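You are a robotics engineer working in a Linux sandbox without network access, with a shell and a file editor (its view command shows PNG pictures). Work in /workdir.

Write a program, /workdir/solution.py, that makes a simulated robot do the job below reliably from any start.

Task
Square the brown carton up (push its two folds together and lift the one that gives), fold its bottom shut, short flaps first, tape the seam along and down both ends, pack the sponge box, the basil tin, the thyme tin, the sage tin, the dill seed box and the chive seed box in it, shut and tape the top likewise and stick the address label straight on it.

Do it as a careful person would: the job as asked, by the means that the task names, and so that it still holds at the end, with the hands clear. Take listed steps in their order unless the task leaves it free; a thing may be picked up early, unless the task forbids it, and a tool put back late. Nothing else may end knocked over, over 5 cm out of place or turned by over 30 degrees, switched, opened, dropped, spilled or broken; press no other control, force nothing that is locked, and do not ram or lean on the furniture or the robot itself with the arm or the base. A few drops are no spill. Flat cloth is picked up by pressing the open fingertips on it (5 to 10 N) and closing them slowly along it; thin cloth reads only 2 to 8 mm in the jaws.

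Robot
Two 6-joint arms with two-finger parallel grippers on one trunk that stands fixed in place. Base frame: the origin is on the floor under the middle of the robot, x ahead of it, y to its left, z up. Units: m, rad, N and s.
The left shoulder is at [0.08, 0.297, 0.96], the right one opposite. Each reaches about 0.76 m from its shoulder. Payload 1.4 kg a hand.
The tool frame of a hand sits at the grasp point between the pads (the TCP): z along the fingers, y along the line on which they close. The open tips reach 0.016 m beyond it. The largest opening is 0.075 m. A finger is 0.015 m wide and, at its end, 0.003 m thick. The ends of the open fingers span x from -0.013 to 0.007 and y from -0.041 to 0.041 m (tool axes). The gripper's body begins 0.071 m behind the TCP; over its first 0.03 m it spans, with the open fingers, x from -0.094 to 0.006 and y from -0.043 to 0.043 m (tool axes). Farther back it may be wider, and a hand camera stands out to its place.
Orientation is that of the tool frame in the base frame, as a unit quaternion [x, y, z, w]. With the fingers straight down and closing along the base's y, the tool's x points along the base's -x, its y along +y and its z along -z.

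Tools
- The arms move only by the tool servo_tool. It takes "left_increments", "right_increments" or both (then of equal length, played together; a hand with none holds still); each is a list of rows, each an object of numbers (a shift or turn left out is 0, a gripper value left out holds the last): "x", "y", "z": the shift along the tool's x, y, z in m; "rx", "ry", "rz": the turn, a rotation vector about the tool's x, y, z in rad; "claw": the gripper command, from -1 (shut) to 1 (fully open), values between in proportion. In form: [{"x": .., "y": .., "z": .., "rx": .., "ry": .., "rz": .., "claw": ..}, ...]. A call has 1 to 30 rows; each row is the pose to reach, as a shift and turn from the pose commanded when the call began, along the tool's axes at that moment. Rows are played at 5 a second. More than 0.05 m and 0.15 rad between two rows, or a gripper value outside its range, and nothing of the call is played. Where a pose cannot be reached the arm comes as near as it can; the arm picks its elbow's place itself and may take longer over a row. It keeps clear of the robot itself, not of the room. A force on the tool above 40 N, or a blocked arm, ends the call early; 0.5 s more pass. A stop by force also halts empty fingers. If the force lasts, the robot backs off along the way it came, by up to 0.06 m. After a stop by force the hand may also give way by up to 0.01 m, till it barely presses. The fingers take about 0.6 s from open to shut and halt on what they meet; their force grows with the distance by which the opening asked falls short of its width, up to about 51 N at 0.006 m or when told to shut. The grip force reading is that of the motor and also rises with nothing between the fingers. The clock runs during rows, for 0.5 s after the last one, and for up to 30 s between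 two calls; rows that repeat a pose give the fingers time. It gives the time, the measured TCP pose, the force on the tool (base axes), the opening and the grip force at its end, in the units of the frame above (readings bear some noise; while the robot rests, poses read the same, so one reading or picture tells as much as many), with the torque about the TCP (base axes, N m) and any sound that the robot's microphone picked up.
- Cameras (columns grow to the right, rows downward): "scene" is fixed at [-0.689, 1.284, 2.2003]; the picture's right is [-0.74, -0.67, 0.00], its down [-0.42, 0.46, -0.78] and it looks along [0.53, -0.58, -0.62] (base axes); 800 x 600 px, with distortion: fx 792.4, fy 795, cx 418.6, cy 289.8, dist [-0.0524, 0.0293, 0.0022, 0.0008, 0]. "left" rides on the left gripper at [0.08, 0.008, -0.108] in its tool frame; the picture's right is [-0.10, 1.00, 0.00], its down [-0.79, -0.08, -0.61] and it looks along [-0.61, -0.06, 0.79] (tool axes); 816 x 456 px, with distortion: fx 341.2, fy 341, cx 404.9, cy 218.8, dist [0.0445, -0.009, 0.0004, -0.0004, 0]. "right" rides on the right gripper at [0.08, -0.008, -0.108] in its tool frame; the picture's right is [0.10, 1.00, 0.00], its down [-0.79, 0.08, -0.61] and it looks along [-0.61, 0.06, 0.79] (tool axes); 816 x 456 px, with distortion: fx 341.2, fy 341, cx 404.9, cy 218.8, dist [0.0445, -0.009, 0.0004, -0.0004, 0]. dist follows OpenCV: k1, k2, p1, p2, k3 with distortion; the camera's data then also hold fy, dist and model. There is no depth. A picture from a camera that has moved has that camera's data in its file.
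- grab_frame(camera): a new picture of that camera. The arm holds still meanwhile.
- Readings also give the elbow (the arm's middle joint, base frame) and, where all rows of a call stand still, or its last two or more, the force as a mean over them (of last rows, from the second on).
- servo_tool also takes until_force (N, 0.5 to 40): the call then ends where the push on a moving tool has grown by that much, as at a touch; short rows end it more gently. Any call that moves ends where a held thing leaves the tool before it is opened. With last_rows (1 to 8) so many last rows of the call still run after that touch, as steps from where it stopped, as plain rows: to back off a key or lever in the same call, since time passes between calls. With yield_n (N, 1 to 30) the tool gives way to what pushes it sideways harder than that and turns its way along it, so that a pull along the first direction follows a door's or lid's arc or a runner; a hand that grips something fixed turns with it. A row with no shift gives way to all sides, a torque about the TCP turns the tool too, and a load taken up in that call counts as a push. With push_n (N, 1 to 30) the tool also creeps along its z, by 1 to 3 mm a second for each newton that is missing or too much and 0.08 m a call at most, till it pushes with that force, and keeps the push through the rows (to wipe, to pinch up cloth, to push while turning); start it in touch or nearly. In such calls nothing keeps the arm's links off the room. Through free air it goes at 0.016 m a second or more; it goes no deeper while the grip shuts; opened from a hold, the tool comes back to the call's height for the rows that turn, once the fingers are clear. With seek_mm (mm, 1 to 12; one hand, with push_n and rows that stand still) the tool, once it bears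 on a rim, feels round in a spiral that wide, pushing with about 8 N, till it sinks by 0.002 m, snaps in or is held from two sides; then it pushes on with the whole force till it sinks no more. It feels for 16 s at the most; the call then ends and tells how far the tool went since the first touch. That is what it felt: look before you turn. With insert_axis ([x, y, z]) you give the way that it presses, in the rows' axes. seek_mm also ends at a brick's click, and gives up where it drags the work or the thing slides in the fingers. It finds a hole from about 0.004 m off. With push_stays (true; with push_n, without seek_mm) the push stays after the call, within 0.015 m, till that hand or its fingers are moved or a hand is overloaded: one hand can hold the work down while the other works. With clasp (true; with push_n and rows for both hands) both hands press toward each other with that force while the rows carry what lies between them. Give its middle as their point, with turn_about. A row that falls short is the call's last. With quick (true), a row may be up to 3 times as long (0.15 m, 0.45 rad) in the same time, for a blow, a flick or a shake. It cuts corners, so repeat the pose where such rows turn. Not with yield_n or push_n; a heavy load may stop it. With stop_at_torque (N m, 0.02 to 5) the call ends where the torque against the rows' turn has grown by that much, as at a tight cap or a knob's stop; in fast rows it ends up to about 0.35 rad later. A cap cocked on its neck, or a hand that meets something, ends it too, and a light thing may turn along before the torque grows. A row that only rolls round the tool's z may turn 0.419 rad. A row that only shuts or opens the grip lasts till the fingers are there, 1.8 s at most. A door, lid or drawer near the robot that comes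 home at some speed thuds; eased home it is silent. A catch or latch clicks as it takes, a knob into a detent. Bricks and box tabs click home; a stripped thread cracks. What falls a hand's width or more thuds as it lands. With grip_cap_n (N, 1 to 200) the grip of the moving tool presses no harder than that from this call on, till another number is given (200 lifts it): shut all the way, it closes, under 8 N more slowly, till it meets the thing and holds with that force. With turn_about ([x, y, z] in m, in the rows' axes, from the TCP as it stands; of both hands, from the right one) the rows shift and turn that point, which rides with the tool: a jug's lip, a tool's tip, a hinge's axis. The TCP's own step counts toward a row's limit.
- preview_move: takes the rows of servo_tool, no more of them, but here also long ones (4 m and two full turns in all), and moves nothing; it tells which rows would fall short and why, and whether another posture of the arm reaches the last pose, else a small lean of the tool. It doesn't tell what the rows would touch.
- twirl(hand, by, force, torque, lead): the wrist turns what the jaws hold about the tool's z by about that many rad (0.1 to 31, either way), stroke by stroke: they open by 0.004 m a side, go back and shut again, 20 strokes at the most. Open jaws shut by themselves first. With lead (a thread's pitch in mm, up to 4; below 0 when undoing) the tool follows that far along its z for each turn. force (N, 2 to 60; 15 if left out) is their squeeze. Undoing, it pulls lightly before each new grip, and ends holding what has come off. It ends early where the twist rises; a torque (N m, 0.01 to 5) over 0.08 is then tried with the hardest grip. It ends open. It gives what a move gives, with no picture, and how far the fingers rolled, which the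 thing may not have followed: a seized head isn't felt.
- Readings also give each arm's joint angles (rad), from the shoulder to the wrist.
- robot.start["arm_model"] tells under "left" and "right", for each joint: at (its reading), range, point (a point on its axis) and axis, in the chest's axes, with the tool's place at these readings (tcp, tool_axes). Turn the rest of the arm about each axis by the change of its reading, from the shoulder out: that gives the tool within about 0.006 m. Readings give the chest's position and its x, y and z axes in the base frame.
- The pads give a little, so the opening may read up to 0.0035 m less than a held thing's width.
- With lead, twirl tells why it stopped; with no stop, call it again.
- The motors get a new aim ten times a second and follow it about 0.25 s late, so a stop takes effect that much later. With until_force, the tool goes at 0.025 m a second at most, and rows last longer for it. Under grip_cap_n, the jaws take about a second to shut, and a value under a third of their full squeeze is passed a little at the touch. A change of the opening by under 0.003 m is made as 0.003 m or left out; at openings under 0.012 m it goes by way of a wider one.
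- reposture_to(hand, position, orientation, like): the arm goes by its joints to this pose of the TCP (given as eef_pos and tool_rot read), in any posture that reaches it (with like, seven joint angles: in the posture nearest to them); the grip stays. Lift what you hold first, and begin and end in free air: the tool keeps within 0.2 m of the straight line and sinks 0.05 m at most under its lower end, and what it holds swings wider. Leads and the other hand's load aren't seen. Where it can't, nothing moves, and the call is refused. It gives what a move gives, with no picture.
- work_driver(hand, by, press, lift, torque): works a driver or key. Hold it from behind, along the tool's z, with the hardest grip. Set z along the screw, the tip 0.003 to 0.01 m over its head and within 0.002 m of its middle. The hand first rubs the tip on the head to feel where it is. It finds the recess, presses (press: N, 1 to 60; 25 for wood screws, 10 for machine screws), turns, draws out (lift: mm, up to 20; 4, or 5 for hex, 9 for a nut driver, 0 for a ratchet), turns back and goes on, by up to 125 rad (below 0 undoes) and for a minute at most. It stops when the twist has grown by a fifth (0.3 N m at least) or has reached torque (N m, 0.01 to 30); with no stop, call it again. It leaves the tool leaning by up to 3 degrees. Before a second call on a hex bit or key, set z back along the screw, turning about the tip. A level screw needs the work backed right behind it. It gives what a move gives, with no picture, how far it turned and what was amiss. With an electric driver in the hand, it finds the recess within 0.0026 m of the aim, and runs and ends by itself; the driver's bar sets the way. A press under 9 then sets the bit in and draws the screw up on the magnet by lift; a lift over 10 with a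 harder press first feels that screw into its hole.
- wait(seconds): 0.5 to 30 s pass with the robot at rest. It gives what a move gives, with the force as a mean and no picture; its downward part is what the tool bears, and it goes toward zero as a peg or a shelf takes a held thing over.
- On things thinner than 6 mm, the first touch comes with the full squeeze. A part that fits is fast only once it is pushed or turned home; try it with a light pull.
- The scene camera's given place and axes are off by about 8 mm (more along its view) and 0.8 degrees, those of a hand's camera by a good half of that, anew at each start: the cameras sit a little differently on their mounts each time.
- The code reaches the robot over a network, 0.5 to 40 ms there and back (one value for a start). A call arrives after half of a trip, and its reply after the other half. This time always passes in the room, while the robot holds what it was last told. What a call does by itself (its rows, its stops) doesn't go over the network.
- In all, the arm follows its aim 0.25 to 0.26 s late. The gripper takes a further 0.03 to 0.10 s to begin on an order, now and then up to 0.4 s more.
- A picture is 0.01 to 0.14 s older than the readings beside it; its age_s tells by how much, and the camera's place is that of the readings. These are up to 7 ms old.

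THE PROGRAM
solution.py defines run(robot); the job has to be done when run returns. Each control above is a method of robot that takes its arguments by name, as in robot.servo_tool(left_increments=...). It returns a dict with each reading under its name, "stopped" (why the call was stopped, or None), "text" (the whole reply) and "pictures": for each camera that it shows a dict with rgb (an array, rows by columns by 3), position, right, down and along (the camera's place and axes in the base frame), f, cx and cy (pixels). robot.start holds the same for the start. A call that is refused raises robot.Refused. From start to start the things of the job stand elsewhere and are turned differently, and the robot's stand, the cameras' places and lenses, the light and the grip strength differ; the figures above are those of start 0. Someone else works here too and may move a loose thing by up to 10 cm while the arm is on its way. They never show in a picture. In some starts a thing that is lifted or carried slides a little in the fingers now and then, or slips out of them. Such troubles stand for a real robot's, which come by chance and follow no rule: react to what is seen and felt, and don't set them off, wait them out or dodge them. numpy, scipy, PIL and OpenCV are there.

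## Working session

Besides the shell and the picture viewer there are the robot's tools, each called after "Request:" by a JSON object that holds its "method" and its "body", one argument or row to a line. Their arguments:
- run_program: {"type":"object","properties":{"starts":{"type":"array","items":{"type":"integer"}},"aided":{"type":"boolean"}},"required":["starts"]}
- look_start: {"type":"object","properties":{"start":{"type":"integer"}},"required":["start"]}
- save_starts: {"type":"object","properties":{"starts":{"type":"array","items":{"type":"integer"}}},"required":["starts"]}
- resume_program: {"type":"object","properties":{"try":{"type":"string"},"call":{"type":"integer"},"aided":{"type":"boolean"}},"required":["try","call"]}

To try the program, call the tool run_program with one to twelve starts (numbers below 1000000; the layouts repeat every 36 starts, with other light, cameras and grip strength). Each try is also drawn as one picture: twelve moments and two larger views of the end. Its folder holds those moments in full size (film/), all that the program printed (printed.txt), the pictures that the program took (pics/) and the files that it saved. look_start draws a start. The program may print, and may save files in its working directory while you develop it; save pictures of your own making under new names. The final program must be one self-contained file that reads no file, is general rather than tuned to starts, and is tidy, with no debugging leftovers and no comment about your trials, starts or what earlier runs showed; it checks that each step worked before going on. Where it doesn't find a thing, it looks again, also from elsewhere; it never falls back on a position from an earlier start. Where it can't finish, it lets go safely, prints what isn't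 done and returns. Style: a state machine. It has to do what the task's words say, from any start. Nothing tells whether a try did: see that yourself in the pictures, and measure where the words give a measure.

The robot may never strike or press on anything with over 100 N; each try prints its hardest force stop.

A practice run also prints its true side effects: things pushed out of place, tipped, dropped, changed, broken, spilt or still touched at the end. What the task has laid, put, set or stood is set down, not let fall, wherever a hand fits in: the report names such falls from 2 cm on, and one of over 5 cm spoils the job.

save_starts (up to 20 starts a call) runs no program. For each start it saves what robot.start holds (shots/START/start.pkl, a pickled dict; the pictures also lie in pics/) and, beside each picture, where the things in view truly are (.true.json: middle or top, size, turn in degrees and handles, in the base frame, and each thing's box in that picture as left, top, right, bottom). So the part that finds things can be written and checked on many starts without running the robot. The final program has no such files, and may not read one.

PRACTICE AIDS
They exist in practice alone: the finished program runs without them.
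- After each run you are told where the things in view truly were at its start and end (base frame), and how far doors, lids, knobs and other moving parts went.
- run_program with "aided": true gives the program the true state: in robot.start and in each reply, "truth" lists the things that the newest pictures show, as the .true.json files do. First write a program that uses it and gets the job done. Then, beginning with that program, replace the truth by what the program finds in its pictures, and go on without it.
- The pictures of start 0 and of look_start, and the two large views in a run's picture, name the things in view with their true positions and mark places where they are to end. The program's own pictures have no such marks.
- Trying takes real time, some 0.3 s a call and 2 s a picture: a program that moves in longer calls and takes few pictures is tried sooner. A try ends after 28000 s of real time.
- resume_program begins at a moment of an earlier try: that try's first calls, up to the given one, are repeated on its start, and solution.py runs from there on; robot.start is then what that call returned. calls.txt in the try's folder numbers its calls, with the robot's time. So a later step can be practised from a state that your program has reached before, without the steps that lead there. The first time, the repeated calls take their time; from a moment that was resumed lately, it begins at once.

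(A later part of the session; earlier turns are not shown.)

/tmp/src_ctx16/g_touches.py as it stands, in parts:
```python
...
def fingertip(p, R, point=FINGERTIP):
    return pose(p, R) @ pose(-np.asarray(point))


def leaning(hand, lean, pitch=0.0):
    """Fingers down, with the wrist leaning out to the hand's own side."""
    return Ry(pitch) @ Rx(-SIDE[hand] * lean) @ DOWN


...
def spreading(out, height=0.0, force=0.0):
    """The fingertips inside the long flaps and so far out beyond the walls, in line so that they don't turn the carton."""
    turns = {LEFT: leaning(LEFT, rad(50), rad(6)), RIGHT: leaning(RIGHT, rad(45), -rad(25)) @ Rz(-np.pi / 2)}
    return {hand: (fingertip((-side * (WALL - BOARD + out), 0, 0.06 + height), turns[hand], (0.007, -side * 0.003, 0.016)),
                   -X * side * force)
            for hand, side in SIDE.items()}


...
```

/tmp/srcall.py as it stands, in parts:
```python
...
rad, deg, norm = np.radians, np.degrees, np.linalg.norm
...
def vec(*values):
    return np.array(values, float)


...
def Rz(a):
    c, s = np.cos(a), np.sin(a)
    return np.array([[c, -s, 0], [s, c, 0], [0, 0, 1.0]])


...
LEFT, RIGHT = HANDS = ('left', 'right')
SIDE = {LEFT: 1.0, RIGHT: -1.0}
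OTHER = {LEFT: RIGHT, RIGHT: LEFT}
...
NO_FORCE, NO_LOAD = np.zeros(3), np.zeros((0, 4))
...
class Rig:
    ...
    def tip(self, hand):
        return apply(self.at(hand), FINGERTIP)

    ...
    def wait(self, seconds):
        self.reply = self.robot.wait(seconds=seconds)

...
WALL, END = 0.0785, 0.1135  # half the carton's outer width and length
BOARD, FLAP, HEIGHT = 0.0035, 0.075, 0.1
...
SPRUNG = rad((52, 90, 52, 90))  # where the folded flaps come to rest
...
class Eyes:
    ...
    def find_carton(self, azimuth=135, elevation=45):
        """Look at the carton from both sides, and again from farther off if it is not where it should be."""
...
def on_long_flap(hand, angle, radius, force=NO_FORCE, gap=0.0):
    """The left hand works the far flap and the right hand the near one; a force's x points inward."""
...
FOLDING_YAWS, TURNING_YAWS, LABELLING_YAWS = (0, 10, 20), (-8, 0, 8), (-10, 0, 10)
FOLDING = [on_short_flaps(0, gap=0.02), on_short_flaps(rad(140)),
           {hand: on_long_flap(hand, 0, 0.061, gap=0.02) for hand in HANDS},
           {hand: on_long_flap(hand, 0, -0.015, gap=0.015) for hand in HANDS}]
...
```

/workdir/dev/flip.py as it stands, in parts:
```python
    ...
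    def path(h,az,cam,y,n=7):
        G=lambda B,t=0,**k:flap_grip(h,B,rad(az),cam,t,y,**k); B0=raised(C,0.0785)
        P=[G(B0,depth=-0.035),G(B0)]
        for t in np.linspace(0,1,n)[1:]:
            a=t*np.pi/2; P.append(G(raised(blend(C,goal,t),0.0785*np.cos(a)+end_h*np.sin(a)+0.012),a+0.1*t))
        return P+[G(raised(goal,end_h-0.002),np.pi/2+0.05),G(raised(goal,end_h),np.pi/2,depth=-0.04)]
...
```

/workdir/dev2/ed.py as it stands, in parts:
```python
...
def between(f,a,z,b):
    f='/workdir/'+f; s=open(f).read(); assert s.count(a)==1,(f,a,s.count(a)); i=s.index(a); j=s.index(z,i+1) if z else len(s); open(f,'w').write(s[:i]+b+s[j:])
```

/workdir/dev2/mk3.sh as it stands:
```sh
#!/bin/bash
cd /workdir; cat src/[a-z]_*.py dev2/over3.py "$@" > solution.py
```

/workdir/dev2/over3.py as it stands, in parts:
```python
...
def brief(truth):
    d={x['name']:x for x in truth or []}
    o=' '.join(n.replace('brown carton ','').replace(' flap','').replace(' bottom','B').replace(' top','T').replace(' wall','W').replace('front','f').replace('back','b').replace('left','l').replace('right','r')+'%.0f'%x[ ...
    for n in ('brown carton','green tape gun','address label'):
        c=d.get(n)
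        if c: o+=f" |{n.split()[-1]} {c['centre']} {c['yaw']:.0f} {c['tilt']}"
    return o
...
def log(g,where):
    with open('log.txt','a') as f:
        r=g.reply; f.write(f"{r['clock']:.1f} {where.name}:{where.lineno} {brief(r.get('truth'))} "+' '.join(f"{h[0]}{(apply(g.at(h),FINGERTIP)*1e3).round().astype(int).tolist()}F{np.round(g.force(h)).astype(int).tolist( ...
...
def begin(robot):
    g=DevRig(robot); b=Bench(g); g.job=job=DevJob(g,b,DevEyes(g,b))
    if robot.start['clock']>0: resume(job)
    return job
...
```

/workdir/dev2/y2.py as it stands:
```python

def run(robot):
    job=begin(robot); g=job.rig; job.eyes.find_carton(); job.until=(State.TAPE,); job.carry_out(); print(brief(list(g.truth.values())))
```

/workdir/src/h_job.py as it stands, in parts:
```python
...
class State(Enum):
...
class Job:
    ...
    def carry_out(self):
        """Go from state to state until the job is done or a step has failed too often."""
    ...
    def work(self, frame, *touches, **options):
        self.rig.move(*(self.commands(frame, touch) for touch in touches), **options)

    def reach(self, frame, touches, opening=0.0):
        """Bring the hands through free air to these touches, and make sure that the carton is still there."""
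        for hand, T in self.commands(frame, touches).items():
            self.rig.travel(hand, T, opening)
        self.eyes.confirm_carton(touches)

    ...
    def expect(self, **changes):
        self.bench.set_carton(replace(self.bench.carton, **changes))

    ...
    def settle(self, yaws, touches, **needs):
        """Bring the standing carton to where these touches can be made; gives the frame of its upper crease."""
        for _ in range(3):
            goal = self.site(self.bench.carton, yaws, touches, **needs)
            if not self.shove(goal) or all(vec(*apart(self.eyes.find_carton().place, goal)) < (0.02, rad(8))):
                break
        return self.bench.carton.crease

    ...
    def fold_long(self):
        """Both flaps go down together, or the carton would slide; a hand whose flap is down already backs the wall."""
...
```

```bash
cd /workdir; grep -v '#' runs/102_start8/log.txt | grep -E 'fold_long|reach' | cut -c1-200 | tail; grep '#' runs/102_start8/log.txt | cut -c1-220; cat dev2/cn.sh; for s in 0 3 5; do dev2/cn.sh 100_start$s | tr ' ' '\n' | grep -E 'fold_long' | tr '\n' ' '; echo; done
```

```text
680.5 fold_long:2039 bB-2 bW93 fB-2 lB99 lW87 rB99 rW87 |carton [0.305, -0.098, 0.866] -79 90 |label [0.493, -0.498, 0.824] -94 0 l[490, -67, 978]F[0, 0, 2]w0 r[299, -253, 1037]F[0, -1, 0]w74
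690.1 fold_long:2039 bB-2 bW93 fB-2 lB99 lW87 rB99 rW87 |carton [0.305, -0.098, 0.866] -79 90 |label [0.493, -0.498, 0.824] -94 0 l[489, -67, 977]F[-1, 0, 1]w0 r[281, -99, 983]F[1, 0, 2]w0
696.7 fold_long:2040 bB16 bW93 fB29 lB92 lW87 rB92 rW87 |carton [0.304, -0.098, 0.866] -79 90 |label [0.493, -0.498, 0.824] -94 0 l[445, -73, 962]F[3, 4, 0]w0 r[330, -92, 971]F[-7, 0, 2]w0
700.1 fold_long:2041 bB13 bT-2 bW93 fB90 lB92 lW87 rB92 rW87 |carton [0.273, -0.111, 0.866] -75 90 |label [0.493, -0.498, 0.824] -94 0 l[426, -72, 911]F[7, -1, 7]w0 r[345, -92, 918]F[-4, -4, 14]w0
711.1 fold_long:2043 bB4 bW93 fB53 fT2 lB92 lW87 rB92 rW87 |carton [0.253, -0.124, 0.866] -71 90 |label [0.493, -0.498, 0.824] -94 0 l[472, -69, 978]F[-8, 5, -2]w0 r[300, -93, 986]F[3, 0, 2]w0
737.9 fold_long:2039 bB4 bW93 fB53 lB92 lW87 rB92 rW87 |carton [0.253, -0.124, 0.866] -71 90 |label [0.493, -0.498, 0.824] -94 0 l[427, -65, 977]F[-3, 2, 0]w0 r[271, -225, 1015]F[0, 2, 0]w75
747.8 fold_long:2039 bB4 bW93 fB53 fT2 lB92 rB92 rW87 |carton [0.253, -0.124, 0.866] -71 90 |label [0.493, -0.498, 0.824] -94 0 l[427, -65, 976]F[-2, 1, 0]w0 r[228, -129, 933]F[2, 1, 1]w0
755.4 fold_long:2040 bB25 bW93 fB53 fT1 lB92 lW87 rB92 rW87 |carton [0.255, -0.123, 0.866] -71 90 |label [0.493, -0.498, 0.824] -94 0 l[383, -80, 964]F[6, 3, 4]w0 r[250, -124, 906]F[-6, -4, 2]w0
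758.8 fold_long:2041 bB90 bW92 fB53 fT1 lB92 lW88 rB92 rW88 |carton [0.256, -0.123, 0.866] -71 90 |label [0.493, -0.498, 0.824] -94 0 l[354, -87, 915]F[2, 0, 11]w0 r[247, -124, 905]F[2, 0, 1]w0
769.7 fold_long:2043 bB53 bW92 fB53 fT1 lB92 lW88 rB92 rW88 |carton [0.255, -0.123, 0.866] -71 90 |label [0.493, -0.498, 0.824] -94 0 l[413, -70, 979]F[-4, 2, -2]w0 r[231, -129, 907]F[4, -1, 2]w0
670.7 # carton n2 share 0.52 cpu 4 BOTTOM_UP [ 0.381 -0.087] yaw 10 open 88 [-4. 99.  1. 99.] dz 1 vs guess [1, 0, 0] ERR [1, 0, -1]  87 [-2. 99. -2. 99.] 
670.7 # STATE fold_short 0
670.7 # STATE fold_long 0
690.1 # confirm n2 share 0.00 cpu 2  
725.3 # carton n2 share 0.46 cpu 7 BOTTOM_UP [ 0.326 -0.102] yaw 19 open 87 [-1. 90. 55. 90.] dz 0 vs guess [-57, -5, 9] ERR [0, 1, 0]  87 [ 4. 92. 53. 92.] 
725.3 # STATE fold_long 1
747.8 # confirm n2 share 0.00 cpu 1  
785.0 # carton n2 share 0.53 cpu 4 BOTTOM_UP [ 0.334 -0.099] yaw 19 open 87 [53. 90. 55. 90.] dz 2 vs guess [9, 0, 0] ERR [1, -1, 0]  87 [53. 92. 53. 92.] 
785.0 # STATE fold_long 2
#!/bin/bash
# cn.sh RUN : call numbers of the state marks
python3 - "$1" <<'PY'
import sys,pickle,re
r='/workdir/runs/'+sys.argv[1]; calls=[(int(l.split()[0]),float(l.split()[1])) for l in open(r+'/calls.txt') if re.match(r'\d+ [\d.]+ s',l)]
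print(' '.join(f"{m['tag'].lower()}@{m['clock']:.0f}={min(calls,key=lambda c:abs(c[1]-m['clock']))[0]}" for m in pickle.load(open(r+'/marks3.pkl','rb'))))
PY
fold_long@377=158 fold_long@450=180 fold_long@1286=481 fold_long@1377=505 fold_long@1425=519 
fold_long@548=205 fold_long@659=236 fold_long@762=266 fold_long@2197=740 fold_long@2272=762 fold_long@2338=782 fold_long@2452=816 fold_long@2530=841 fold_long@2578=856 fold_long@2667=880 fold_long@2772=913 fold_long@2848=938 
fold_long@584=214 fold_long@653=235 fold_long@693=247 fold_long@1525=546 fold_long@1590=566 
```

```bash
cd /workdir; cat runs/101_start8/printed.txt | cut -c1-200; grep -n "def pressing" -A22 src/b_arms.py; grep -n "FINGERTIP\b" src/b_arms.py | head -3; for s in 0 2 3 5 6 8; do echo "-- $s"; grep -E 'fold_flap' runs/100_start$s/log.txt | head -14 | tail -7 | sed -E 's/\|(gun|label)[^l]*l\[/ l[/; s/[lrb]W[0-9]+ //g; s/\|label \[[^]]*\] -?[0-9]+ [0-9]+//' | cut -c1-170 | sed -n '4,6p'; done
```

```text
resumed 100_start8 FOLD_LONG 742 0.0
0 [85.  3. 59.] [-81.   5. -11.] [0.49 0.56 1.3  0.61 1.03 0.94] bB1 bT1 bW93 fB52 fT1 lB92 lT0 lW87 rB92 rT0 rW87 |carton [0.313, -0.093, 0.866] -75 90 
6 [78.  3. 58.] [-80.   4. -10.] [0.5  0.53 1.34 0.59 1.04 0.94] bB6 bT1 bW93 fB52 fT1 lB92 lT0 lW87 rB92 rT0 rW87 |carton [0.313, -0.093, 0.866] -75 90 
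12 [72.  4. 55.] [-78.   3. -10.] [0.51 0.51 1.4  0.55 1.04 0.96] bB12 bT1 bW93 fB52 fT1 lB92 lT0 lW87 rB92 rT0 rW87 |carton [0.314, -0.093, 0.866] -74 90 
20 [68.  3. 53.] [-79.   3. -10.] [0.52 0.48 1.45 0.5  1.07 0.96] bB16 bT1 bW93 fB52 fT1 lB92 lT0 lW87 rB92 rT0 rW87 |carton [0.314, -0.093, 0.866] -74 90 
30 [62.  3. 48.] [-80.   4. -10.] [0.54 0.45 1.51 0.44 1.1  0.96] bB23 bT1 bW93 fB52 fT1 lB92 lT0 lW87 rB92 rT0 rW87 |carton [0.313, -0.093, 0.866] -74 90 
45 [50.  2. 39.] [-80.   4. -10.] [0.57 0.41 1.61 0.36 1.13 0.98] bB39 bT1 bW93 fB52 fT1 lB92 lT0 lW87 rB92 rT0 rW87 |carton [0.313, -0.093, 0.866] -74 90 
60 [39.  3. 27.] [-81.   4. -11.] [0.59 0.39 1.68 0.3  1.15 0.98] bB58 bT1 bW93 fB52 fT1 lB92 lT0 lW87 rB92 rT0 rW87 |carton [0.313, -0.093, 0.866] -74 90 
93:def pressing(hand, T, force, point=FINGERTIP):
94-    """The pose to command so that the soft arm stands at T while a point of the tool exerts a force."""
95-    q = inverse(hand, T)[0]
96-    bent = q + torques(hand, q, apply(T, point), np.asarray(force, float)) / STIFFNESS
97-    return forward(hand, bent) @ inv(forward(hand, q)) @ T
98-
99-
100-def reachable(hand, T):
101-    """T itself, or the pose nearest to it that the arm can take."""
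102-    q, margin = inverse(hand, T)
103-    if margin > 0.008:
104-        return T
105-
106-    def miss(q):
107-        P = forward(hand, q)
108-        return np.r_[P[:3, 3] - T[:3, 3], 0.015 * rotvec(P[:3, :3] @ T[:3, :3].T)]
109-
110-    low, high = LIMITS[:, 0] + 0.008, LIMITS[:, 1] - 0.008
111-    low[2] = 0.45
112-    return forward(hand, least_squares(miss, np.clip(q, low + 1e-4, high - 1e-4), bounds=(low, high), max_nfev=25).x)
113-
114-
115-@functools.lru_cache(maxsize=None)
10:FINGERTIP = vec(0, 0, 0.016)
93:def pressing(hand, T, force, point=FINGERTIP):
-- 0
1300.5 fold_flap:2048 bT-1 fB90 fT-1 lB90 lT94 rT91 |carton [0.456, -0.149, 0.792] -83 90  l[485, -147, 875]F[2, -2, 0]w0 r[268, -290, 980]F[0, 0, 0]w75
1308.9 fold_flap:2048 bT-1 fB90 fT-1 lB90 lT94 rT91 |carton [0.456, -0.149, 0.792] -83 90  l[485, -147, 874]F[1, 0, 0]w0 r[276, -170, 909]F[3, -2, 2]w0
1313.2 fold_flap:2049 bT-1 fB90 fT-1 lB90 lT94 rT91 |carton [0.456, -0.149, 0.792] -83 90  l[480, -149, 877]F[-9, 5, 0]w0 r[275, -170, 909]F[1, -2, 0]w0
-- 2
1309.1 fold_flap:2048 bT-1 fB90 fT-1 lT95 rT90 |carton [0.496, 0.0, 0.792] -71 90  l[524, 10, 872]F[0, -1, 2]w0 r[371, -185, 979]F[2, -2, -1]w75
1318.2 fold_flap:2048 bT-1 fB90 fT-1 lT95 rT90 |carton [0.496, 0.0, 0.792] -71 90  l[524, 11, 871]F[-1, 0, 1]w0 r[326, -57, 908]F[1, 0, 2]w0
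1320.6 fold_flap:2049 bT-1 fB90 fT-1 lT95 rT90 |carton [0.496, 0.0, 0.792] -71 90  l[516, 9, 868]F[6, -3, -1]w0 r[325, -57, 908]F[1, 0, 2]w0
-- 3
714.9 fold_flap:2048 bB10 fB53 fT0 lB93 rB92 |carton [0.366, 0.017, 0.866] -79 90 l[362, 152, 1068]F[0, 1, -1]w75 r[340, 13, 930]F[-1, -2, 0]w0
722.4 fold_flap:2048 bB10 fB53 fT0 lB93 rB92 |carton [0.366, 0.017, 0.866] -79 90 l[545, 51, 973]F[6, 0, 1]w0 r[340, 13, 929]F[-2, -2, 0]w0
725.0 fold_flap:2049 bB10 fB53 fT0 lB93 rB92 |carton [0.366, 0.017, 0.866] -79 90 l[545, 51, 972]F[5, -1, 1]w0 r[346, 16, 905]F[-2, -2, 2]w0
-- 5
660.8 fold_flap:2048 bB8 fB52 fT5 lB92 rB94 |carton [0.302, 0.122, 0.866] -89 90  l[263, 246, 1012]F[1, 2, 0]w75 r[278, 123, 930]F[2, 3, 0]w0
666.3 fold_flap:2048 bB8 fB52 fT5 lB92 rB94 |carton [0.302, 0.122, 0.866] -89 90  l[489, 126, 971]F[6, 1, 1]w0 r[278, 123, 930]F[1, 3, 0]w0
668.7 fold_flap:2049 bB8 fB52 fT5 lB92 rB94 |carton [0.302, 0.122, 0.866] -89 90  l[488, 126, 971]F[5, 1, 1]w0 r[284, 123, 907]F[1, 0, 2]w0
-- 6
1532.1 fold_flap:2048 bT-1 fB90 fT-1 lB90 lT92 rT92 |carton [0.49, 0.136, 0.792] -93 90 l[520, 133, 876]F[-10, 0, 0]w0 r[351, 21, 1012]F[1, 0, 0]w75
1538.6 fold_flap:2048 bT-1 fB90 fT-1 lB90 lT92 rT92 |carton [0.49, 0.136, 0.792] -93 90 l[520, 133, 876]F[-6, -1, -1]w0 r[307, 146, 910]F[-2, -5, 0]w0
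1540.8 fold_flap:2049 bT-1 fB90 fT-1 lT92 rT92 |carton [0.49, 0.136, 0.792] -93 90  l[511, 133, 873]F[10, 0, -1]w0 r[307, 147, 910]F[-2, -3, 0]w0
-- 8
756.1 fold_flap:2048 bB1 fB52 fT2 lB92 rB92 |carton [0.311, -0.093, 0.866] -75 90  l[288, 62, 1016]F[0, -1, 0]w75 r[286, -99, 928]F[1, -1, -1]w0
759.8 fold_flap:2048 bB1 fB52 fT2 lB92 rB92 |carton [0.311, -0.093, 0.866] -75 90  l[490, -46, 977]F[2, -1, 2]w0 r[286, -99, 928]F[0, -1, -2]w0
762.5 fold_flap:2049 bB1 fB52 fT2 lB92 rB92 |carton [0.311, -0.093, 0.866] -75 90  l[489, -46, 976]F[-1, 1, 0]w0 r[294, -97, 906]F[-2, 1, 2]w0
```

```bash
cd /workdir; cat > /tmp/e1.py <<'EOF'
import sys; sys.path.insert(0,'dev2')
from ed import *
between('src/h_job.py','    def fold_long(self):','    # ---- taping','''    def fold_long(self):
        flaps = self.bench.carton.flaps
        if flaps[::2].min() > rad(40):
            return State.TAPE
        B = self.settle(FOLDING_YAWS, FOLDING)
        for hand in (RIGHT, LEFT):
            if flaps[2 if hand == RIGHT else 0] <= rad(40):
                self.fold_flap(B, hand, beside_folded=hand == LEFT or flaps[0] > rad(40))
        self.eyes.find_carton()
        return State.FOLD_LONG

    def fold_flap(self, B, hand, beside_folded):
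        """Fold one long flap down while the other hand keeps the carton from sliding; slowly at first, or it would tip."""
        other, stop = OTHER[hand], -0.015 if beside_folded else 0.035

        def folding(angle, pressed=True):
            radius = 0.061 - angle / 9000
            push = 4.4 * min(1, angle / 12) * vec(np.cos(rad(angle)), 0, -np.sin(rad(angle)) - 0.3) * pressed
            return {hand: on_long_flap(hand, rad(angle), radius, -8 * Z if angle == 90 and pressed else push),
                    other: on_long_flap(other, rad(1.6 * push[0]) * (stop > 0), stop, push * X, gap=0.002 * (angle == 90))}

        self.reach(B, {other: on_long_flap(other, 0, max(stop, 0.01), gap=0.022), hand: on_long_flap(hand, 0, 0.061, gap=0.022)})
        self.work(B, {other: on_long_flap(other, 0, stop, gap=0.015)}, folding(0), speed=0.04)
        for angle in 6, 12, 20, 30:
            self.work(B, folding(angle), speed=0.02)
        self.work(B, *map(folding, (45, 60, 75, 88, 90)), speed=0.03)
        self.rig.wait(7)
        self.work(B, *({hand: folding(angle, False)[hand]} for angle in (80, 65, 50, 35, 20)),
                  {other: on_long_flap(other, 0, max(stop, 0.01), gap=0.022), hand: on_long_flap(hand, rad(15), 0.075, gap=0.02)}, speed=0.06)
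        flaps = self.bench.carton.flaps.copy()
        flaps[2 if hand == RIGHT else 0] = rad(52)
        self.expect(flaps=flaps)

''')
EOF
python3 /tmp/e1.py; dev2/mk3.sh dev2/y2.py; cat dev2/pk.py; dev2/py dev2/pk.py 100
```

```text
from data import *
# pk.py RUN : true places of the packed wares in the carton's frame (mm) at each look after packing
for run in sys.argv[1:]:
  for r in sorted(glob.glob(f'/workdir/runs/{run}*')):
    last=None
    for f in files(r.split('/')[-1],'carton'):
        d=pickle.load(open(f,'rb')); t=d['truth']
        if d['carton'][1]!='UPRIGHT' or 'brown carton' not in d['fresh']: continue
        c=t['brown carton']; op=rad(t.get('brown carton left wall',{}).get('now',88)); P=standing_at(*c['centre'][:2],wrap(rad(c['yaw']+90),np.pi))@pose((-0.0762,-0.0762*np.cos(op),0)); o=[]
        for w in WARES:
            if w.name in d['fresh']:
                u=t[w.name]; p=apply(inv(P),u['centre'])
                if abs(p[0])<0.09 and abs(p[1])<0.12: o.append(f"{w.name[:3]}{(p*1e3).round().astype(int).tolist()}y{deg(wrap(rad(u['yaw'])-yaw_of(P),np.pi)):.0f}t{u['tilt']}".replace(' ',''))
        if o and d['carton'][3][1]<1 and len(o)>=int(os.environ.get('N',1)): last=f"{r.split('/')[-1][4:]} {d['clock']:.0f} "+' '.join(o); os.environ.get('ALL') and print(last)
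    os.environ.get('ALL') or print(last)
start0 1240 spo[-42,1,28]y-90t0 bas[42,27,22]y-13t6 thy[49,-26,22]y2t7 sag[-41,1,65]y-76t0 dil[43,1,51]y-89t0 chi[38,-3,75]y0t0
start2 1258 spo[-42,3,27]y-88t3 bas[45,28,22]y77t6 thy[48,-26,22]y-6t7 sag[-45,-4,63]y10t3 dil[46,1,51]y-89t0 chi[36,1,75]y2t0
start3 1639 spo[-42,18,27]y-90t4 bas[45,27,22]y-60t6 thy[44,-27,22]y88t7 sag[-44,-10,62]y-81t4 dil[45,21,50]y-83t4 chi[39,-5,73]y-1t4
start5 1476 spo[-41,5,27]y-89t3 bas[46,26,22]y72t6 thy[43,-26,22]y-45t7 sag[-47,-6,63]y11t3 dil[43,6,51]y-87t1 chi[38,2,75]y-1t1
start6 1481 spo[-41,9,27]y-90t3 bas[45,26,22]y-13t6 thy[42,-26,22]y-89t7 sag[-47,-3,63]y-79t3 dil[43,7,51]y-88t1 chi[39,5,75]y-1t1
start8 2023 spo[-38,2,27]y-89t3 bas[49,29,22]y-9t6 thy[45,-29,23]y-6t7 sag[-47,-3,63]y-86t3 dil[44,0,51]y-89t1 chi[42,6,75]y0t1
```

Request:
{"method": "resume_program", "body": {
  "try": "100_start8",
  "call": 257,
  "aided": true
}}

```text
start 8: the program ran to its end; ended at 834 s after 65 calls; force stops 0; side effects: none; picture: runs/103_start8/film.png
truly, at the start (base frame, m): brown carton middle [0.419, 0.025, 0.742], turned -106.0 degrees; sponge box middle [0.544, 0.351, 0.77], turned -97.0 degrees; brown carton inside top [0.376, 0.037, 0.818], turned -106.0 degrees; basil tin middle [0.36, 0.283, 0.765], turned -107.0 degrees; thyme tin middle [0.447, 0.269, 0.765], turned -99.0 degrees; sage tin middle [0.534, 0.255, 0.765], turned -91.0 degrees; dill seed box middle [0.374, 0.379, 0.761], turned -102.0 degrees; chive seed box middle [0.455, 0.366, 0.761], turned -100.0 degrees; address label middle [0.493, -0.498, 0.824], turned -94.0 degrees; brown carton back bottom flap middle [0.292, -0.094, 0.751], turned to 0.0 degrees (shut 90.0, open 0.0);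 brown carton front bottom flap middle [0.333, 0.05, 0.742], turned to 0.0 degrees (shut 90.0, open 0.0); brown carton left bottom flap middle [0.347, 0.082, 0.748], turned to 0.0 degrees (shut 90.0, open 0.0); goods board middle [0.455, 0.318, 0.744], turned -99.0 degrees; brown carton back wall middle [0.377, -0.119, 0.751], turned to 178.0 degrees (shut 90.0, open 0.0); brown carton left wall middle [0.429, 0.059, 0.748], turned to 2.0 degrees (shut 90.0, open 0.0); brown carton back top flap middle [0.462, -0.144, 0.751], turned to 0.0 degrees (shut 90.0, open 0.0)
truly, at the end (base frame, m): brown carton middle [0.295, -0.113, 0.866], turned -78.0 degrees; sponge box middle [0.551, 0.384, 0.77], turned -100.0 degrees; brown carton inside top [0.371, -0.097, 0.911], turned -78.0 degrees; basil tin middle [0.365, 0.326, 0.765], turned -110.0 degrees; thyme tin middle [0.439, 0.318, 0.765], turned -103.0 degrees; sage tin middle [0.536, 0.288, 0.765], turned -95.0 degrees; dill seed box middle [0.383, 0.421, 0.761], turned -105.0 degrees; chive seed box middle [0.464, 0.403, 0.761], turned -103.0 degrees; address label middle [0.493, -0.498, 0.824], turned -94.0 degrees; brown carton left bottom flap middle [0.355, -0.028, 0.912], turned to 92.2 degrees (shut 90.0, open 0.0); brown carton front bottom flap middle [0.325, -0.106, 0.94], turned to 52.3 degrees (shut 90.0, open 0.0); brown carton right bottom flap middle [0.388, -0.172, 0.912], turned to 92.2 degrees (shut 90.0, open 0.0); brown carton left wall middle [0.349, 0.009, 0.866], turned to 87.4 degrees (shut 90.0, open 0.0); brown carton back bottom flap middle [0.417, -0.094, 0.94], turned to 52.7 degrees (shut 90.0, open 0.0); brown carton right wall middle [0.394, -0.21, 0.866], turned to 87.4 degrees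 (shut 90.0, open 0.0); brown carton back wall middle [0.447, -0.088, 0.866], turned to 92.6 degrees (shut 90.0, open 0.0)
truly, parts that move: brown carton back bottom flap turns from 90 (shut) to 0 (open) degrees: 0 at the start, -1.5 to 90.4 on the way, 52.7 at the end; brown carton front bottom flap turns from 90 (shut) to 0 (open) degrees: 0 at the start, -1.5 to 90.4 on the way, 52.3 at the end; brown carton left bottom flap turns from 90 (shut) to 0 (open) degrees: 0 at the start, 0 to 99 on the way, 92.2 at the end; brown carton back wall turns from 90 (shut) to 0 (open) degrees: 178 at the start, 92.6 to 178 on the way, 92.6 at the end; brown carton left wall turns from 90 (shut) to 0 (open) degrees: 2 at the start, 2 to 87.4 on the way, 87.4 at the end; brown carton back top flap turns from 90 (shut) to 0 (open) degrees: 0 at the start, 0 to 1.9 on the way, 1.9 at the end; brown carton right bottom flap turns from 90 (shut) to 0 (open) degrees: 99.2 at the start, 92.2 to 99.2 on the way, 92.2 at the end; brown carton right wall turns from 90 (shut) to 0 (open) degrees: 87.4 at the start, 87.4 to 87.4 on the way, 87.4 at the end
resumed 100_start8 FOLD_SHORT 665 0.0
FOLD_SHORT 671; FOLD_LONG 671; bB53 bT2 bW93 fB52 fT6 lB92 lT0 lW87 rB92 rT0 rW87 |carton [0.295, -0.113, 0.866] -78 90 |gun [0.508, -0.362, 0.778] -4 0 |label [0.493, -0.498, 0.824] -94 0
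```

```bash
cd /workdir; grep -E 'fold_flap|#' runs/103_start8/log.txt | sed -E 's/[lrb]W[0-9]+ //g; s/[lrbf]T-?[0-9]+ //g; s/[lr]B[0-9]+ //g; s/\|(label|gun) \[[^]]*\] -?[0-9]+ [0-9]+//g; s/fold_flap//' | cut -c1-150
```

```text
670.6 # carton n2 share 0.54 cpu 4 BOTTOM_UP [ 0.382 -0.087] yaw 10 open 88 [ -3.  99.   0. 100.] dz 1 vs guess [1, 0, 0] ERR [2, 0, -1]  87 [-2. 99. 
670.6 # STATE fold_short 0
670.6 # STATE fold_long 0
680.0 :2048 bB-2 fB-2 |carton [0.305, -0.098, 0.866] -79 90  l[490, -66, 951]F[3, -1, 1]w0 r[298, -253, 1037]F[1, -2, 0]w74
689.4 :2048 bB-2 fB-2 |carton [0.305, -0.098, 0.866] -79 90  l[490, -66, 950]F[-1, -1, 1]w0 r[283, -99, 983]F[0, 1, 2]w0
689.4 # confirm n2 share 0.00 cpu 2  
692.6 :2049 bB-0 fB0 |carton [0.306, -0.097, 0.867] -79 90  l[465, -68, 947]F[7, -3, 1]w0 r[302, -96, 982]F[-3, 0, -2]w0
694.0 :2051 bB2 fB6 |carton [0.308, -0.098, 0.866] -79 90  l[464, -69, 948]F[4, 0, -1]w0 r[310, -96, 980]F[-6, -1, -2]w0
695.3 :2051 bB6 fB12 |carton [0.308, -0.098, 0.866] -79 90  l[461, -70, 948]F[10, -2, 1]w0 r[318, -95, 979]F[-2, 0, 2]w0
696.5 :2051 bB6 fB18 |carton [0.308, -0.098, 0.866] -79 90  l[461, -71, 948]F[-2, 5, -1]w0 r[323, -94, 976]F[-8, -1, 1]w0
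697.7 :2051 bB6 fB27 |carton [0.308, -0.098, 0.866] -79 90  l[461, -70, 950]F[11, -2, 2]w0 r[331, -92, 971]F[-7, -1, 4]w0
701.1 :2052 bB2 fB90 |carton [0.31, -0.097, 0.866] -79 90  l[469, -69, 948]F[-2, 0, -1]w0 r[352, -90, 919]F[0, 0, 8]w0
712.0 :2054 bB2 fB53 |carton [0.311, -0.096, 0.866] -79 90  l[490, -67, 950]F[-10, 3, -2]w0 r[305, -94, 999]F[0, -1, -3]w0
714.4 :2048 bB2 fB53 |carton [0.311, -0.096, 0.866] -79 90  l[490, -67, 950]F[-2, -1, 1]w0 r[281, -99, 931]F[-1, 0, 2]w0
715.6 :2048 bB2 fB53 |carton [0.311, -0.096, 0.866] -79 90  l[489, -66, 976]F[-8, 4, -3]w0 r[281, -99, 931]F[0, 0, 0]w0
715.6 # confirm n2 share 0.00 cpu 1  
718.9 :2049 bB2 fB53 |carton [0.309, -0.097, 0.866] -79 90  l[466, -69, 973]F[7, -2, 2]w0 r[303, -97, 905]F[-4, -1, -2]w0
720.3 :2051 bB4 fB53 |carton [0.313, -0.096, 0.866] -78 84  l[458, -70, 972]F[10, -4, 2]w0 r[304, -96, 906]F[-5, -2, -1]w0
721.9 :2051 bB8 fB53 |carton [0.313, -0.096, 0.866] -78 84  l[452, -70, 970]F[10, -1, 4]w0 r[305, -97, 906]F[-8, -2, -1]w0
723.0 :2051 bB10 fB53 |carton [0.312, -0.096, 0.866] -78 84  l[450, -71, 969]F[10, 0, 4]w0 r[304, -97, 905]F[-4, -2, 2]w0
724.2 :2051 bB13 fB53 |carton [0.309, -0.097, 0.865] -78 85  l[446, -72, 964]F[11, 1, 5]w0 r[302, -97, 904]F[-2, -2, 1]w0
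727.5 :2052 bB16 fB52 |carton [0.288, -0.103, 0.864] -76 89  l[438, -71, 915]F[9, 2, 8]w0 r[283, -100, 897]F[-9, -2, -1]w0
738.6 :2054 bB6 fB52 |carton [0.306, -0.101, 0.866] -77 90  l[466, -70, 992]F[-6, 2, -2]w0 r[283, -99, 932]F[1, -1, -2]w0
750.7 # carton n2 share 0.50 cpu 3 BOTTOM_UP [ 0.364 -0.081] yaw 21 open 88 [  5.  99.  54. 100.] dz 1 vs guess [-17, 9, 11] ERR [1, 1, 0]  87 [ 6. 93
750.7 # STATE fold_long 1
764.3 # confirm n2 share 0.00 cpu 1  
780.5 # carton n2 share 0.49 cpu 4 BOTTOM_UP [ 0.368 -0.103] yaw 11 open 88 [  5.  99.  55. 100.] dz 4 vs guess [0, -1, 1] ERR [1, 0, 0]  87 [ 6. 93. 
794.0 :2048 bB6 fB52 |carton [0.292, -0.114, 0.866] -79 90  l[273, 51, 1041]F[0, 0, 0]w75 r[269, -118, 931]F[2, 1, 1]w0
798.9 :2048 bB6 fB52 |carton [0.292, -0.114, 0.866] -79 90  l[474, -81, 975]F[-7, 3, -2]w0 r[269, -118, 930]F[1, 0, 1]w0
798.9 # confirm n2 share 0.00 cpu 1  
802.4 :2049 bB6 fB52 |carton [0.296, -0.112, 0.866] -79 90  l[451, -84, 972]F[7, -4, 1]w0 r[289, -113, 905]F[-4, 1, -2]w0
803.7 :2051 bB10 fB52 |carton [0.297, -0.112, 0.866] -79 90  l[445, -85, 972]F[9, -2, 2]w0 r[292, -113, 906]F[-6, -2, -3]w0
805.3 :2051 bB16 fB52 |carton [0.297, -0.112, 0.866] -78 90  l[437, -85, 971]F[12, -1, 2]w0 r[292, -113, 906]F[-5, -2, -2]w0
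806.4 :2051 bB20 fB52 |carton [0.297, -0.112, 0.866] -78 90  l[433, -86, 968]F[10, 1, 4]w0 r[292, -113, 906]F[-3, 0, 0]w0
807.6 :2051 bB27 fB52 |carton [0.296, -0.112, 0.866] -78 90  l[427, -88, 964]F[11, -1, 6]w0 r[291, -113, 906]F[-2, 0, 0]w0
811.0 :2052 bB90 fB52 |carton [0.296, -0.112, 0.866] -78 90  l[397, -92, 914]F[1, 1, 9]w0 r[288, -112, 907]F[0, 1, -2]w0
822.1 :2054 bB53 fB52 |carton [0.295, -0.113, 0.866] -78 90  l[452, -85, 992]F[-7, 3, -3]w0 r[269, -117, 931]F[1, -1, -3]w0
834.2 # carton n2 share 0.49 cpu 3 BOTTOM_UP [ 0.372 -0.101] yaw 12 open 88 [ 53.  99.  55. 100.] dz 1 vs guess [4, 1, 1] ERR [2, 0, 0]  87 [53. 92. 5
834.2 # STATE fold_long 2
```

```bash
cd /workdir; cat > /tmp/e1.py <<'EOF'
import sys; sys.path.insert(0,'dev2')
from ed import *
between('src/h_job.py','    def fold_long(self):','    # ---- taping','''    def fold_long(self):
        """Fold one long flap down, the near one first, while the other hand keeps the carton from sliding."""
        flaps = self.bench.carton.flaps.copy()
        far, near = flaps[::2] > rad(40)
        if far and near:
            return State.TAPE
        B = self.settle(FOLDING_YAWS, FOLDING)
        hand, other = HANDS if near else HANDS[::-1]
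        stop = -0.015 if far or near else 0.035

        def folding(angle, pressed=True):
            radius = 0.061 - angle / 9000
            push = 4.4 * min(1, angle / 12) * vec(np.cos(rad(angle)), 0, -np.sin(rad(angle)) - 0.3) * pressed
            return {hand: on_long_flap(hand, rad(angle), radius, -8 * Z if angle == 90 and pressed else push),
                    other: on_long_flap(other, rad(1.6 * push[0]) * (stop > 0), stop, push * X, gap=0.002 * (angle == 90))}

        clear = on_long_flap(other, 0, max(stop, 0.01), gap=0.022)
        self.reach(B, {other: clear, hand: on_long_flap(hand, 0, 0.061, gap=0.022)})
        self.work(B, {other: on_long_flap(other, 0, stop, gap=0.015)})
        self.work(B, *map(folding, (0, 6, 12, 20, 30, 45, 60, 75, 88, 90)), speed=0.03)
        self.rig.wait(7)
        self.work(B, *({hand: folding(angle, False)[hand]} for angle in (80, 65, 50, 35, 20)),
                  {other: clear, hand: on_long_flap(hand, rad(15), 0.075, gap=0.02)}, speed=0.06)
        flaps[0 if near else 2] = SPRUNG[0]
        self.expect(flaps=flaps)
        self.eyes.find_carton()
        return State.FOLD_LONG

''')
between('src/g_touches.py','def on_long_flap(','def spreading(','''def on_long_flap(hand, angle, radius, force=NO_FORCE, gap=0.0):
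    """The left hand works the far flap and the right hand the near one; a force's x points inward.

    The left fingers first bear aslant on the flap's edge, which holds the carton down and keeps it from tipping."""
    side = SIDE[hand]
    if hand == LEFT:
        slant = rad(np.interp(deg(angle), (25, 50), (25, 10))) * (radius > 0.05)
        R, gap = leaning(hand, rad(45), -slant), gap + (FLAP - radius) * np.tan(max(slant - angle, 0))
    else:
        R = leaning(hand, rad(45), angle / 9 - rad(25)) @ Rz(-np.pi / 2)
    out, along = vec(side * np.cos(angle), 0, np.sin(angle)), vec(-side * np.sin(angle), 0, np.cos(angle))
    p = vec(side * (WALL - BOARD / 2), 0, 0) + along * radius + out * (0.002 + gap)
    return fingertip(p, R, (0.007, -side * 0.003, 0.016)), force * vec(-side, 1, 1)


''')
EOF
python3 /tmp/e1.py; cat > dev2/y2.py <<'EOF'

def run(robot):
    job=begin(robot); g=job.rig; job.eyes.find_carton(); job.until=(State.TAPE,)
    w=job.work
    def work(B,*t,**k):
        if len(t)==10:
            w(B,*t[:3],**k); w(B,*t[3:5],**k); w(B,*t[5:],**k)
        else: w(B,*t,**k)
    job.work=work
    job.carry_out(); print(brief(list(g.truth.values())))
EOF
dev2/mk3.sh dev2/y2.py; cat > dev2/lf.sh <<'EOF'
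grep -E "$2" /workdir/runs/$1/log.txt | sed -E 's/[lrb]W[0-9]+ //g; s/[lrbf]T-?[0-9]+ //g; s/[lr]B[0-9]+ //g; s/\|(label|gun) \[[^]]*\] -?[0-9]+ [0-9]+//g; s/fold_flap//' | cut -c1-${3:-150}
EOF
chmod +x dev2/lf.sh
```

```text
(no output)
```

Request:
{"method": "resume_program", "body": {
  "try": "100_start8",
  "call": 279,
  "aided": true
}}

```text
start 8: the program ran to its end; ended at 800 s after 22 calls; force stops 0; side effects: none; picture: runs/104_start8/film.png
truly, at the start (base frame, m): brown carton middle [0.419, 0.025, 0.742], turned -106.0 degrees; sponge box middle [0.544, 0.351, 0.77], turned -97.0 degrees; brown carton inside top [0.376, 0.037, 0.818], turned -106.0 degrees; basil tin middle [0.36, 0.283, 0.765], turned -107.0 degrees; thyme tin middle [0.447, 0.269, 0.765], turned -99.0 degrees; sage tin middle [0.534, 0.255, 0.765], turned -91.0 degrees; dill seed box middle [0.374, 0.379, 0.761], turned -102.0 degrees; chive seed box middle [0.455, 0.366, 0.761], turned -100.0 degrees; address label middle [0.493, -0.498, 0.824], turned -94.0 degrees; brown carton back bottom flap middle [0.292, -0.094, 0.751], turned to 0.0 degrees (shut 90.0, open 0.0); brown carton front bottom flap middle [0.333, 0.05, 0.742], turned to 0.0 degrees (shut 90.0, open 0.0); brown carton left bottom flap middle [0.347, 0.082, 0.748], turned to 0.0 degrees (shut 90.0, open 0.0); goods board middle [0.455, 0.318, 0.744], turned -99.0 degrees; brown carton back wall middle [0.377, -0.119, 0.751], turned to 178.0 degrees (shut 90.0, open 0.0); brown carton left wall middle [0.429, 0.059, 0.748], turned to 2.0 degrees (shut 90.0, open 0.0); brown carton back top flap middle [0.462, -0.144, 0.751], turned to 0.0 degrees (shut 90.0, open 0.0)
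truly, at the end (base frame, m): brown carton middle [0.314, -0.093, 0.866], turned -74.0 degrees; sponge box middle [0.551, 0.384, 0.77], turned -100.0 degrees; basil tin middle [0.365, 0.326, 0.765], turned -110.0 degrees; thyme tin middle [0.439, 0.318, 0.765], turned -103.0 degrees; sage tin middle [0.536, 0.288, 0.765], turned -95.0 degrees; dill seed box middle [0.383, 0.421, 0.761], turned -105.0 degrees; chive seed box middle [0.464, 0.403, 0.761], turned -103.0 degrees; address label middle [0.493, -0.498, 0.824], turned -94.0 degrees; brown carton left bottom flap middle [0.367, -0.004, 0.912], turned to 92.1 degrees (shut 90.0, open 0.0); brown carton left wall middle [0.358, 0.033, 0.866], turned to 87.4 degrees (shut 90.0, open 0.0); brown carton front bottom flap middle [0.343, -0.084, 0.941], turned to 52.3 degrees (shut 90.0, open 0.0); brown carton right bottom flap middle [0.411, -0.145, 0.912], turned to 92.1 degrees (shut 90.0, open 0.0); brown carton right wall middle [0.42, -0.182, 0.866], turned to 87.4 degrees (shut 90.0, open 0.0); brown carton back bottom flap middle [0.434, -0.065, 0.94], turned to 52.7 degrees (shut 90.0, open 0.0); brown carton left top flap middle [0.358, 0.033, 0.782], turned to 0.4 degrees (shut 90.0, open 0.0); brown carton back wall middle [0.464, -0.056, 0.866], turned to 92.6 degrees (shut 90.0, open 0.0)
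truly, parts that move: brown carton back bottom flap turns from 90 (shut) to 0 (open) degrees: 0 at the start, 0 to 90.4 on the way, 52.7 at the end; brown carton front bottom flap turns from 90 (shut) to 0 (open) degrees: 0 at the start, 0 to 52.3 on the way, 52.3 at the end; brown carton left bottom flap turns from 90 (shut) to 0 (open) degrees: 0 at the start, 0 to 92.1 on the way, 92.1 at the end; brown carton back wall turns from 90 (shut) to 0 (open) degrees: 178 at the start, 92.4 to 178 on the way, 92.6 at the end; brown carton left wall turns from 90 (shut) to 0 (open) degrees: 2 at the start, 2 to 87.6 on the way, 87.4 at the end; brown carton back top flap turns from 90 (shut) to 0 (open) degrees: 0 at the start, 0 to 1.2 on the way, 0.6 at the end; brown carton right bottom flap turns from 90 (shut) to 0 (open) degrees: 92.1 at the start, 92.1 to 92.1 on the way, 92.1 at the end; brown carton right wall turns from 90 (shut) to 0 (open) degrees: 87.4 at the start, 87.4 to 87.6 on the way, 87.4 at the end
resumed 100_start8 FOLD_LONG 742 0.0
FOLD_LONG 746; bB53 bT1 bW93 fB52 fT2 lB92 lT0 lW87 rB92 rT0 rW87 |carton [0.314, -0.093, 0.866] -74 90 |gun [0.508, -0.362, 0.778] -4 0 |label [0.493, -0.498, 0.824] -94 0
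```

```bash
cd /workdir; dev2/lf.sh 104_start8 'fold_long|work|#'
```

```text
746.4 # carton n2 share 0.51 cpu 3 BOTTOM_UP [ 0.386 -0.074] yaw 15 open 88 [ -1. 100.  53. 104.] dz 2 vs guess [1, 0, 0] ERR [1, 2, 0]  87 [ 1. 92. 5
746.4 # STATE fold_long 0
759.4 fold_long:2047 bB1 fB52 |carton [0.311, -0.093, 0.866] -75 90  l[280, 75, 1040]F[0, -1, -1]w75 r[287, -96, 932]F[4, -1, 1]w0
764.1 fold_long:2047 bB1 fB52 |carton [0.311, -0.093, 0.866] -75 90  l[497, -43, 981]F[-1, 0, 2]w0 r[288, -96, 931]F[0, 0, 0]w0
764.1 # confirm n2 share 0.00 cpu 1  
766.5 fold_long:2048 bB1 fB52 |carton [0.311, -0.093, 0.866] -75 90  l[497, -43, 981]F[-1, 0, 1]w0 r[295, -95, 907]F[0, -1, 2]w0
769.5 fold_long:2049 bB16 fB52 |carton [0.316, -0.092, 0.866] -74 90  l[454, -51, 973]F[8, -1, 3]w0 r[311, -91, 906]F[-9, -1, -1]w0
771.0 fold_long:2049 bB26 fB52 |carton [0.315, -0.092, 0.866] -74 90  l[442, -55, 966]F[1, 5, 1]w0 r[310, -92, 906]F[-7, -2, -2]w0
774.5 fold_long:2049 bB90 fB52 |carton [0.314, -0.093, 0.866] -74 90  l[418, -61, 914]F[-1, 2, 9]w0 r[308, -91, 906]F[2, 0, 1]w0
785.6 fold_long:2051 bB53 fB52 |carton [0.314, -0.093, 0.866] -74 90  l[469, -50, 997]F[-5, 3, -1]w0 r[288, -95, 932]F[0, 0, -3]w0
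800.3 # carton n2 share 0.44 cpu 3 BOTTOM_UP [ 0.389 -0.072] yaw 16 open 87 [ 53. 100.  53. 104.] dz 1 vs guess [3, 1, 1] ERR [1, 3, 0]  87 [53. 92. 5
800.3 # STATE fold_long 1
```

```bash
cd /workdir; for s in 3 6 0; do echo "== $s"; grep -E '# ware ' runs/100_start$s/log.txt | cut -c1-110 | awk '{$2="";$3="";$5="";$7="";$8="";print}' | sed 's/ moved//' | paste - - | cut -c1-170; done; ALL=1 dev2/py dev2/pk.py 100_start3 | head -8; sed -n '/^def ware_in/,/^def /p' src/e_zmodels.py
```

```text
== 3
1202.1   n1  0.78   sponge box [-5, 1, -1] ERR [-1, -2] -0	1205.0   n1  0.75   sponge box [0, 0, 0] ERR [-1, -2] -0
1267.6   n1  0.46   basil tin [0, 0, 0] ERR [3, -2] 0	1269.8   n1  0.46   basil tin [1, 1, 0] ERR [4, -1] 0
1318.0   n1  0.53   thyme tin [-2, 1, 0] ERR [1, 1] 0	1320.2   n1  0.59   thyme tin [1, 0, 0] ERR [2, 1] 0
1372.4   n1  0.51   sage tin [-4, 0, 0] ERR [0, 1] 0	1374.9   n1  0.50   sage tin [0, 0, 0] ERR [0, 1] 0
1426.8   n1  0.73   dill seed box [-10, -1, -2] ERR [-8, -3] -0	1431.3   n1  0.75   dill seed box [-2, 0, 0] ERR [-9, -3] -1
1485.9   n1  0.60   chive seed box [1, 6, 0] ERR [0, 5] -0	1490.5   n1  0.61   chive seed box [0, 3, 1] ERR [0, 8] 0
== 6
1043.3   n1  0.77   sponge box [1, -2, -1] ERR [1, 0] -0	1046.2   n1  0.77   sponge box [-1, -2, 0] ERR [0, -1] 0
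1099.1   n1  0.43   basil tin [1, -1, 0] ERR [2, -2] 0	1101.3   n1  0.44   basil tin [0, 0, 0] ERR [2, -3] 0
1148.2   n1  0.51   thyme tin [1, -1, 0] ERR [2, -1] 0	1150.5   n1  0.53   thyme tin [0, 0, 0] ERR [1, -1] 0
1193.4   n1  0.43   sage tin [1, -1, 0] ERR [2, 0] 0	1195.5   n1  0.46   sage tin [-1, 0, 0] ERR [1, -1] 0
1233.5   n1  0.43   sage tin [1, -2, 0] ERR [2, -1] 0	1235.7   n1  0.45   sage tin [-1, -1, 0] ERR [1, -1] 0
1284.1   n1  0.66   dill seed box [-8, -10, -90] ERR [-1, 0] -0	1289.3   n1  0.75   dill seed box [1, 2, 0] ERR [0, 2] 0
1291.9   n1  0.75   dill seed box [0, 0, 0] ERR [0, 2] 0	1336.2   n1  0.61   chive seed box [1, -3, 0] ERR [1, -2] -0
1338.9   n1  0.65   chive seed box [0, 0, 0] ERR [1, -1] -0	
== 0
831.5   n1  0.76   sponge box [0, -1, 0] ERR [0, 0] -1	836.4   n1  0.73   sponge box [-1, 0, 0] ERR [-1, 0] -1
893.3   n1  0.47   basil tin [-1, 0, 0] ERR [-1, -3] 0	895.6   n1  0.51   basil tin [-1, 1, 0] ERR [-2, -3] 0
939.4   n1  0.61   thyme tin [0, 0, 0] ERR [-1, -3] 0	941.7   n1  0.62   thyme tin [0, 0, 0] ERR [-1, -3] 0
984.7   n1  0.65   sage tin [2, 5, 0] ERR [2, 4] 0	987.1   n1  0.63   sage tin [-1, 0, 0] ERR [1, 4] 0
1041.7   n1  0.75   dill seed box [2, 1, 0] ERR [0, -2] 0	1044.4   n1  0.76   dill seed box [0, 0, 0] ERR [0, -3] 0
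1087.7   n1  0.61   chive seed box [0, 1, 0] ERR [2, -1] -1	1090.3   n1  0.61   chive seed box [0, 1, 0] ERR [3, 0] -0
start3 1260 spo[-41,19,27]y89t4
start3 1310 spo[-41,19,27]y89t4 bas[46,29,22]y-61t6
start3 1360 spo[-41,19,27]y89t4 bas[46,29,22]y-61t6 thy[45,-27,23]y88t7
start3 1416 spo[-42,18,27]y89t4 bas[46,29,22]y-61t6 thy[45,-27,23]y88t7 sag[-44,-4,63]y-82t4
start3 1472 spo[-42,18,27]y89t4 bas[46,29,22]y-60t6 thy[45,-27,23]y88t7 sag[-44,-4,63]y-82t4 dil[46,19,51]y-82t4
start3 1529 spo[-42,18,27]y89t4 bas[46,29,22]y-60t6 thy[45,-27,23]y88t7 sag[-44,-4,63]y-82t4 dil[45,18,51]y-83t4 chi[38,-7,73]y-1t4
start3 1570 spo[-43,18,27]y89t4 bas[44,27,22]y-60t6 thy[44,-27,23]y88t7 sag[-46,-8,62]y-82t4 dil[44,20,51]y-83t4 chi[37,-6,73]y-1t4
start3 1609 spo[-43,16,27]y-90t4 bas[45,26,22]y-59t6 thy[44,-28,23]y89t7 sag[-45,-10,62]y-81t4 dil[45,19,51]y-82t4 chi[38,-7,73]y0t4
def ware_in(views, ware, near, reach, tray):
    """The best fit of a ware, on the tray or off it, or None if nothing has its colour."""
    fits, sizes = [], (0.005, 0.005, 0.1, 0.002)
    for x, y, _ in spotted(views, [(ware.tint, Z * (0.009 + 0.7 * ware.size[2]))], near, reach, count=2):
        for base in {0.009 * (box_distance(vec((x, y, TRAY_TOP)), tray, TRAY)[0] < rim) for rim in (0.0001, 0.02)}:
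            for yaw in [0] if ware.round else rad(range(0, 360, 45)):
                fits += Fit(rigid(ware_parts(ware), base), (x, y, yaw, 0), views).swept(0.03, 0 if ware.round else 0.45, 3)
    fits = sorted((fit.polished(sizes) for fit in fits), key=lambda fit: -fit.merit)
    return best(fit.refined(sizes) for fit in fits[:6]) if fits else None


def warmth(fit, points, normal):
```

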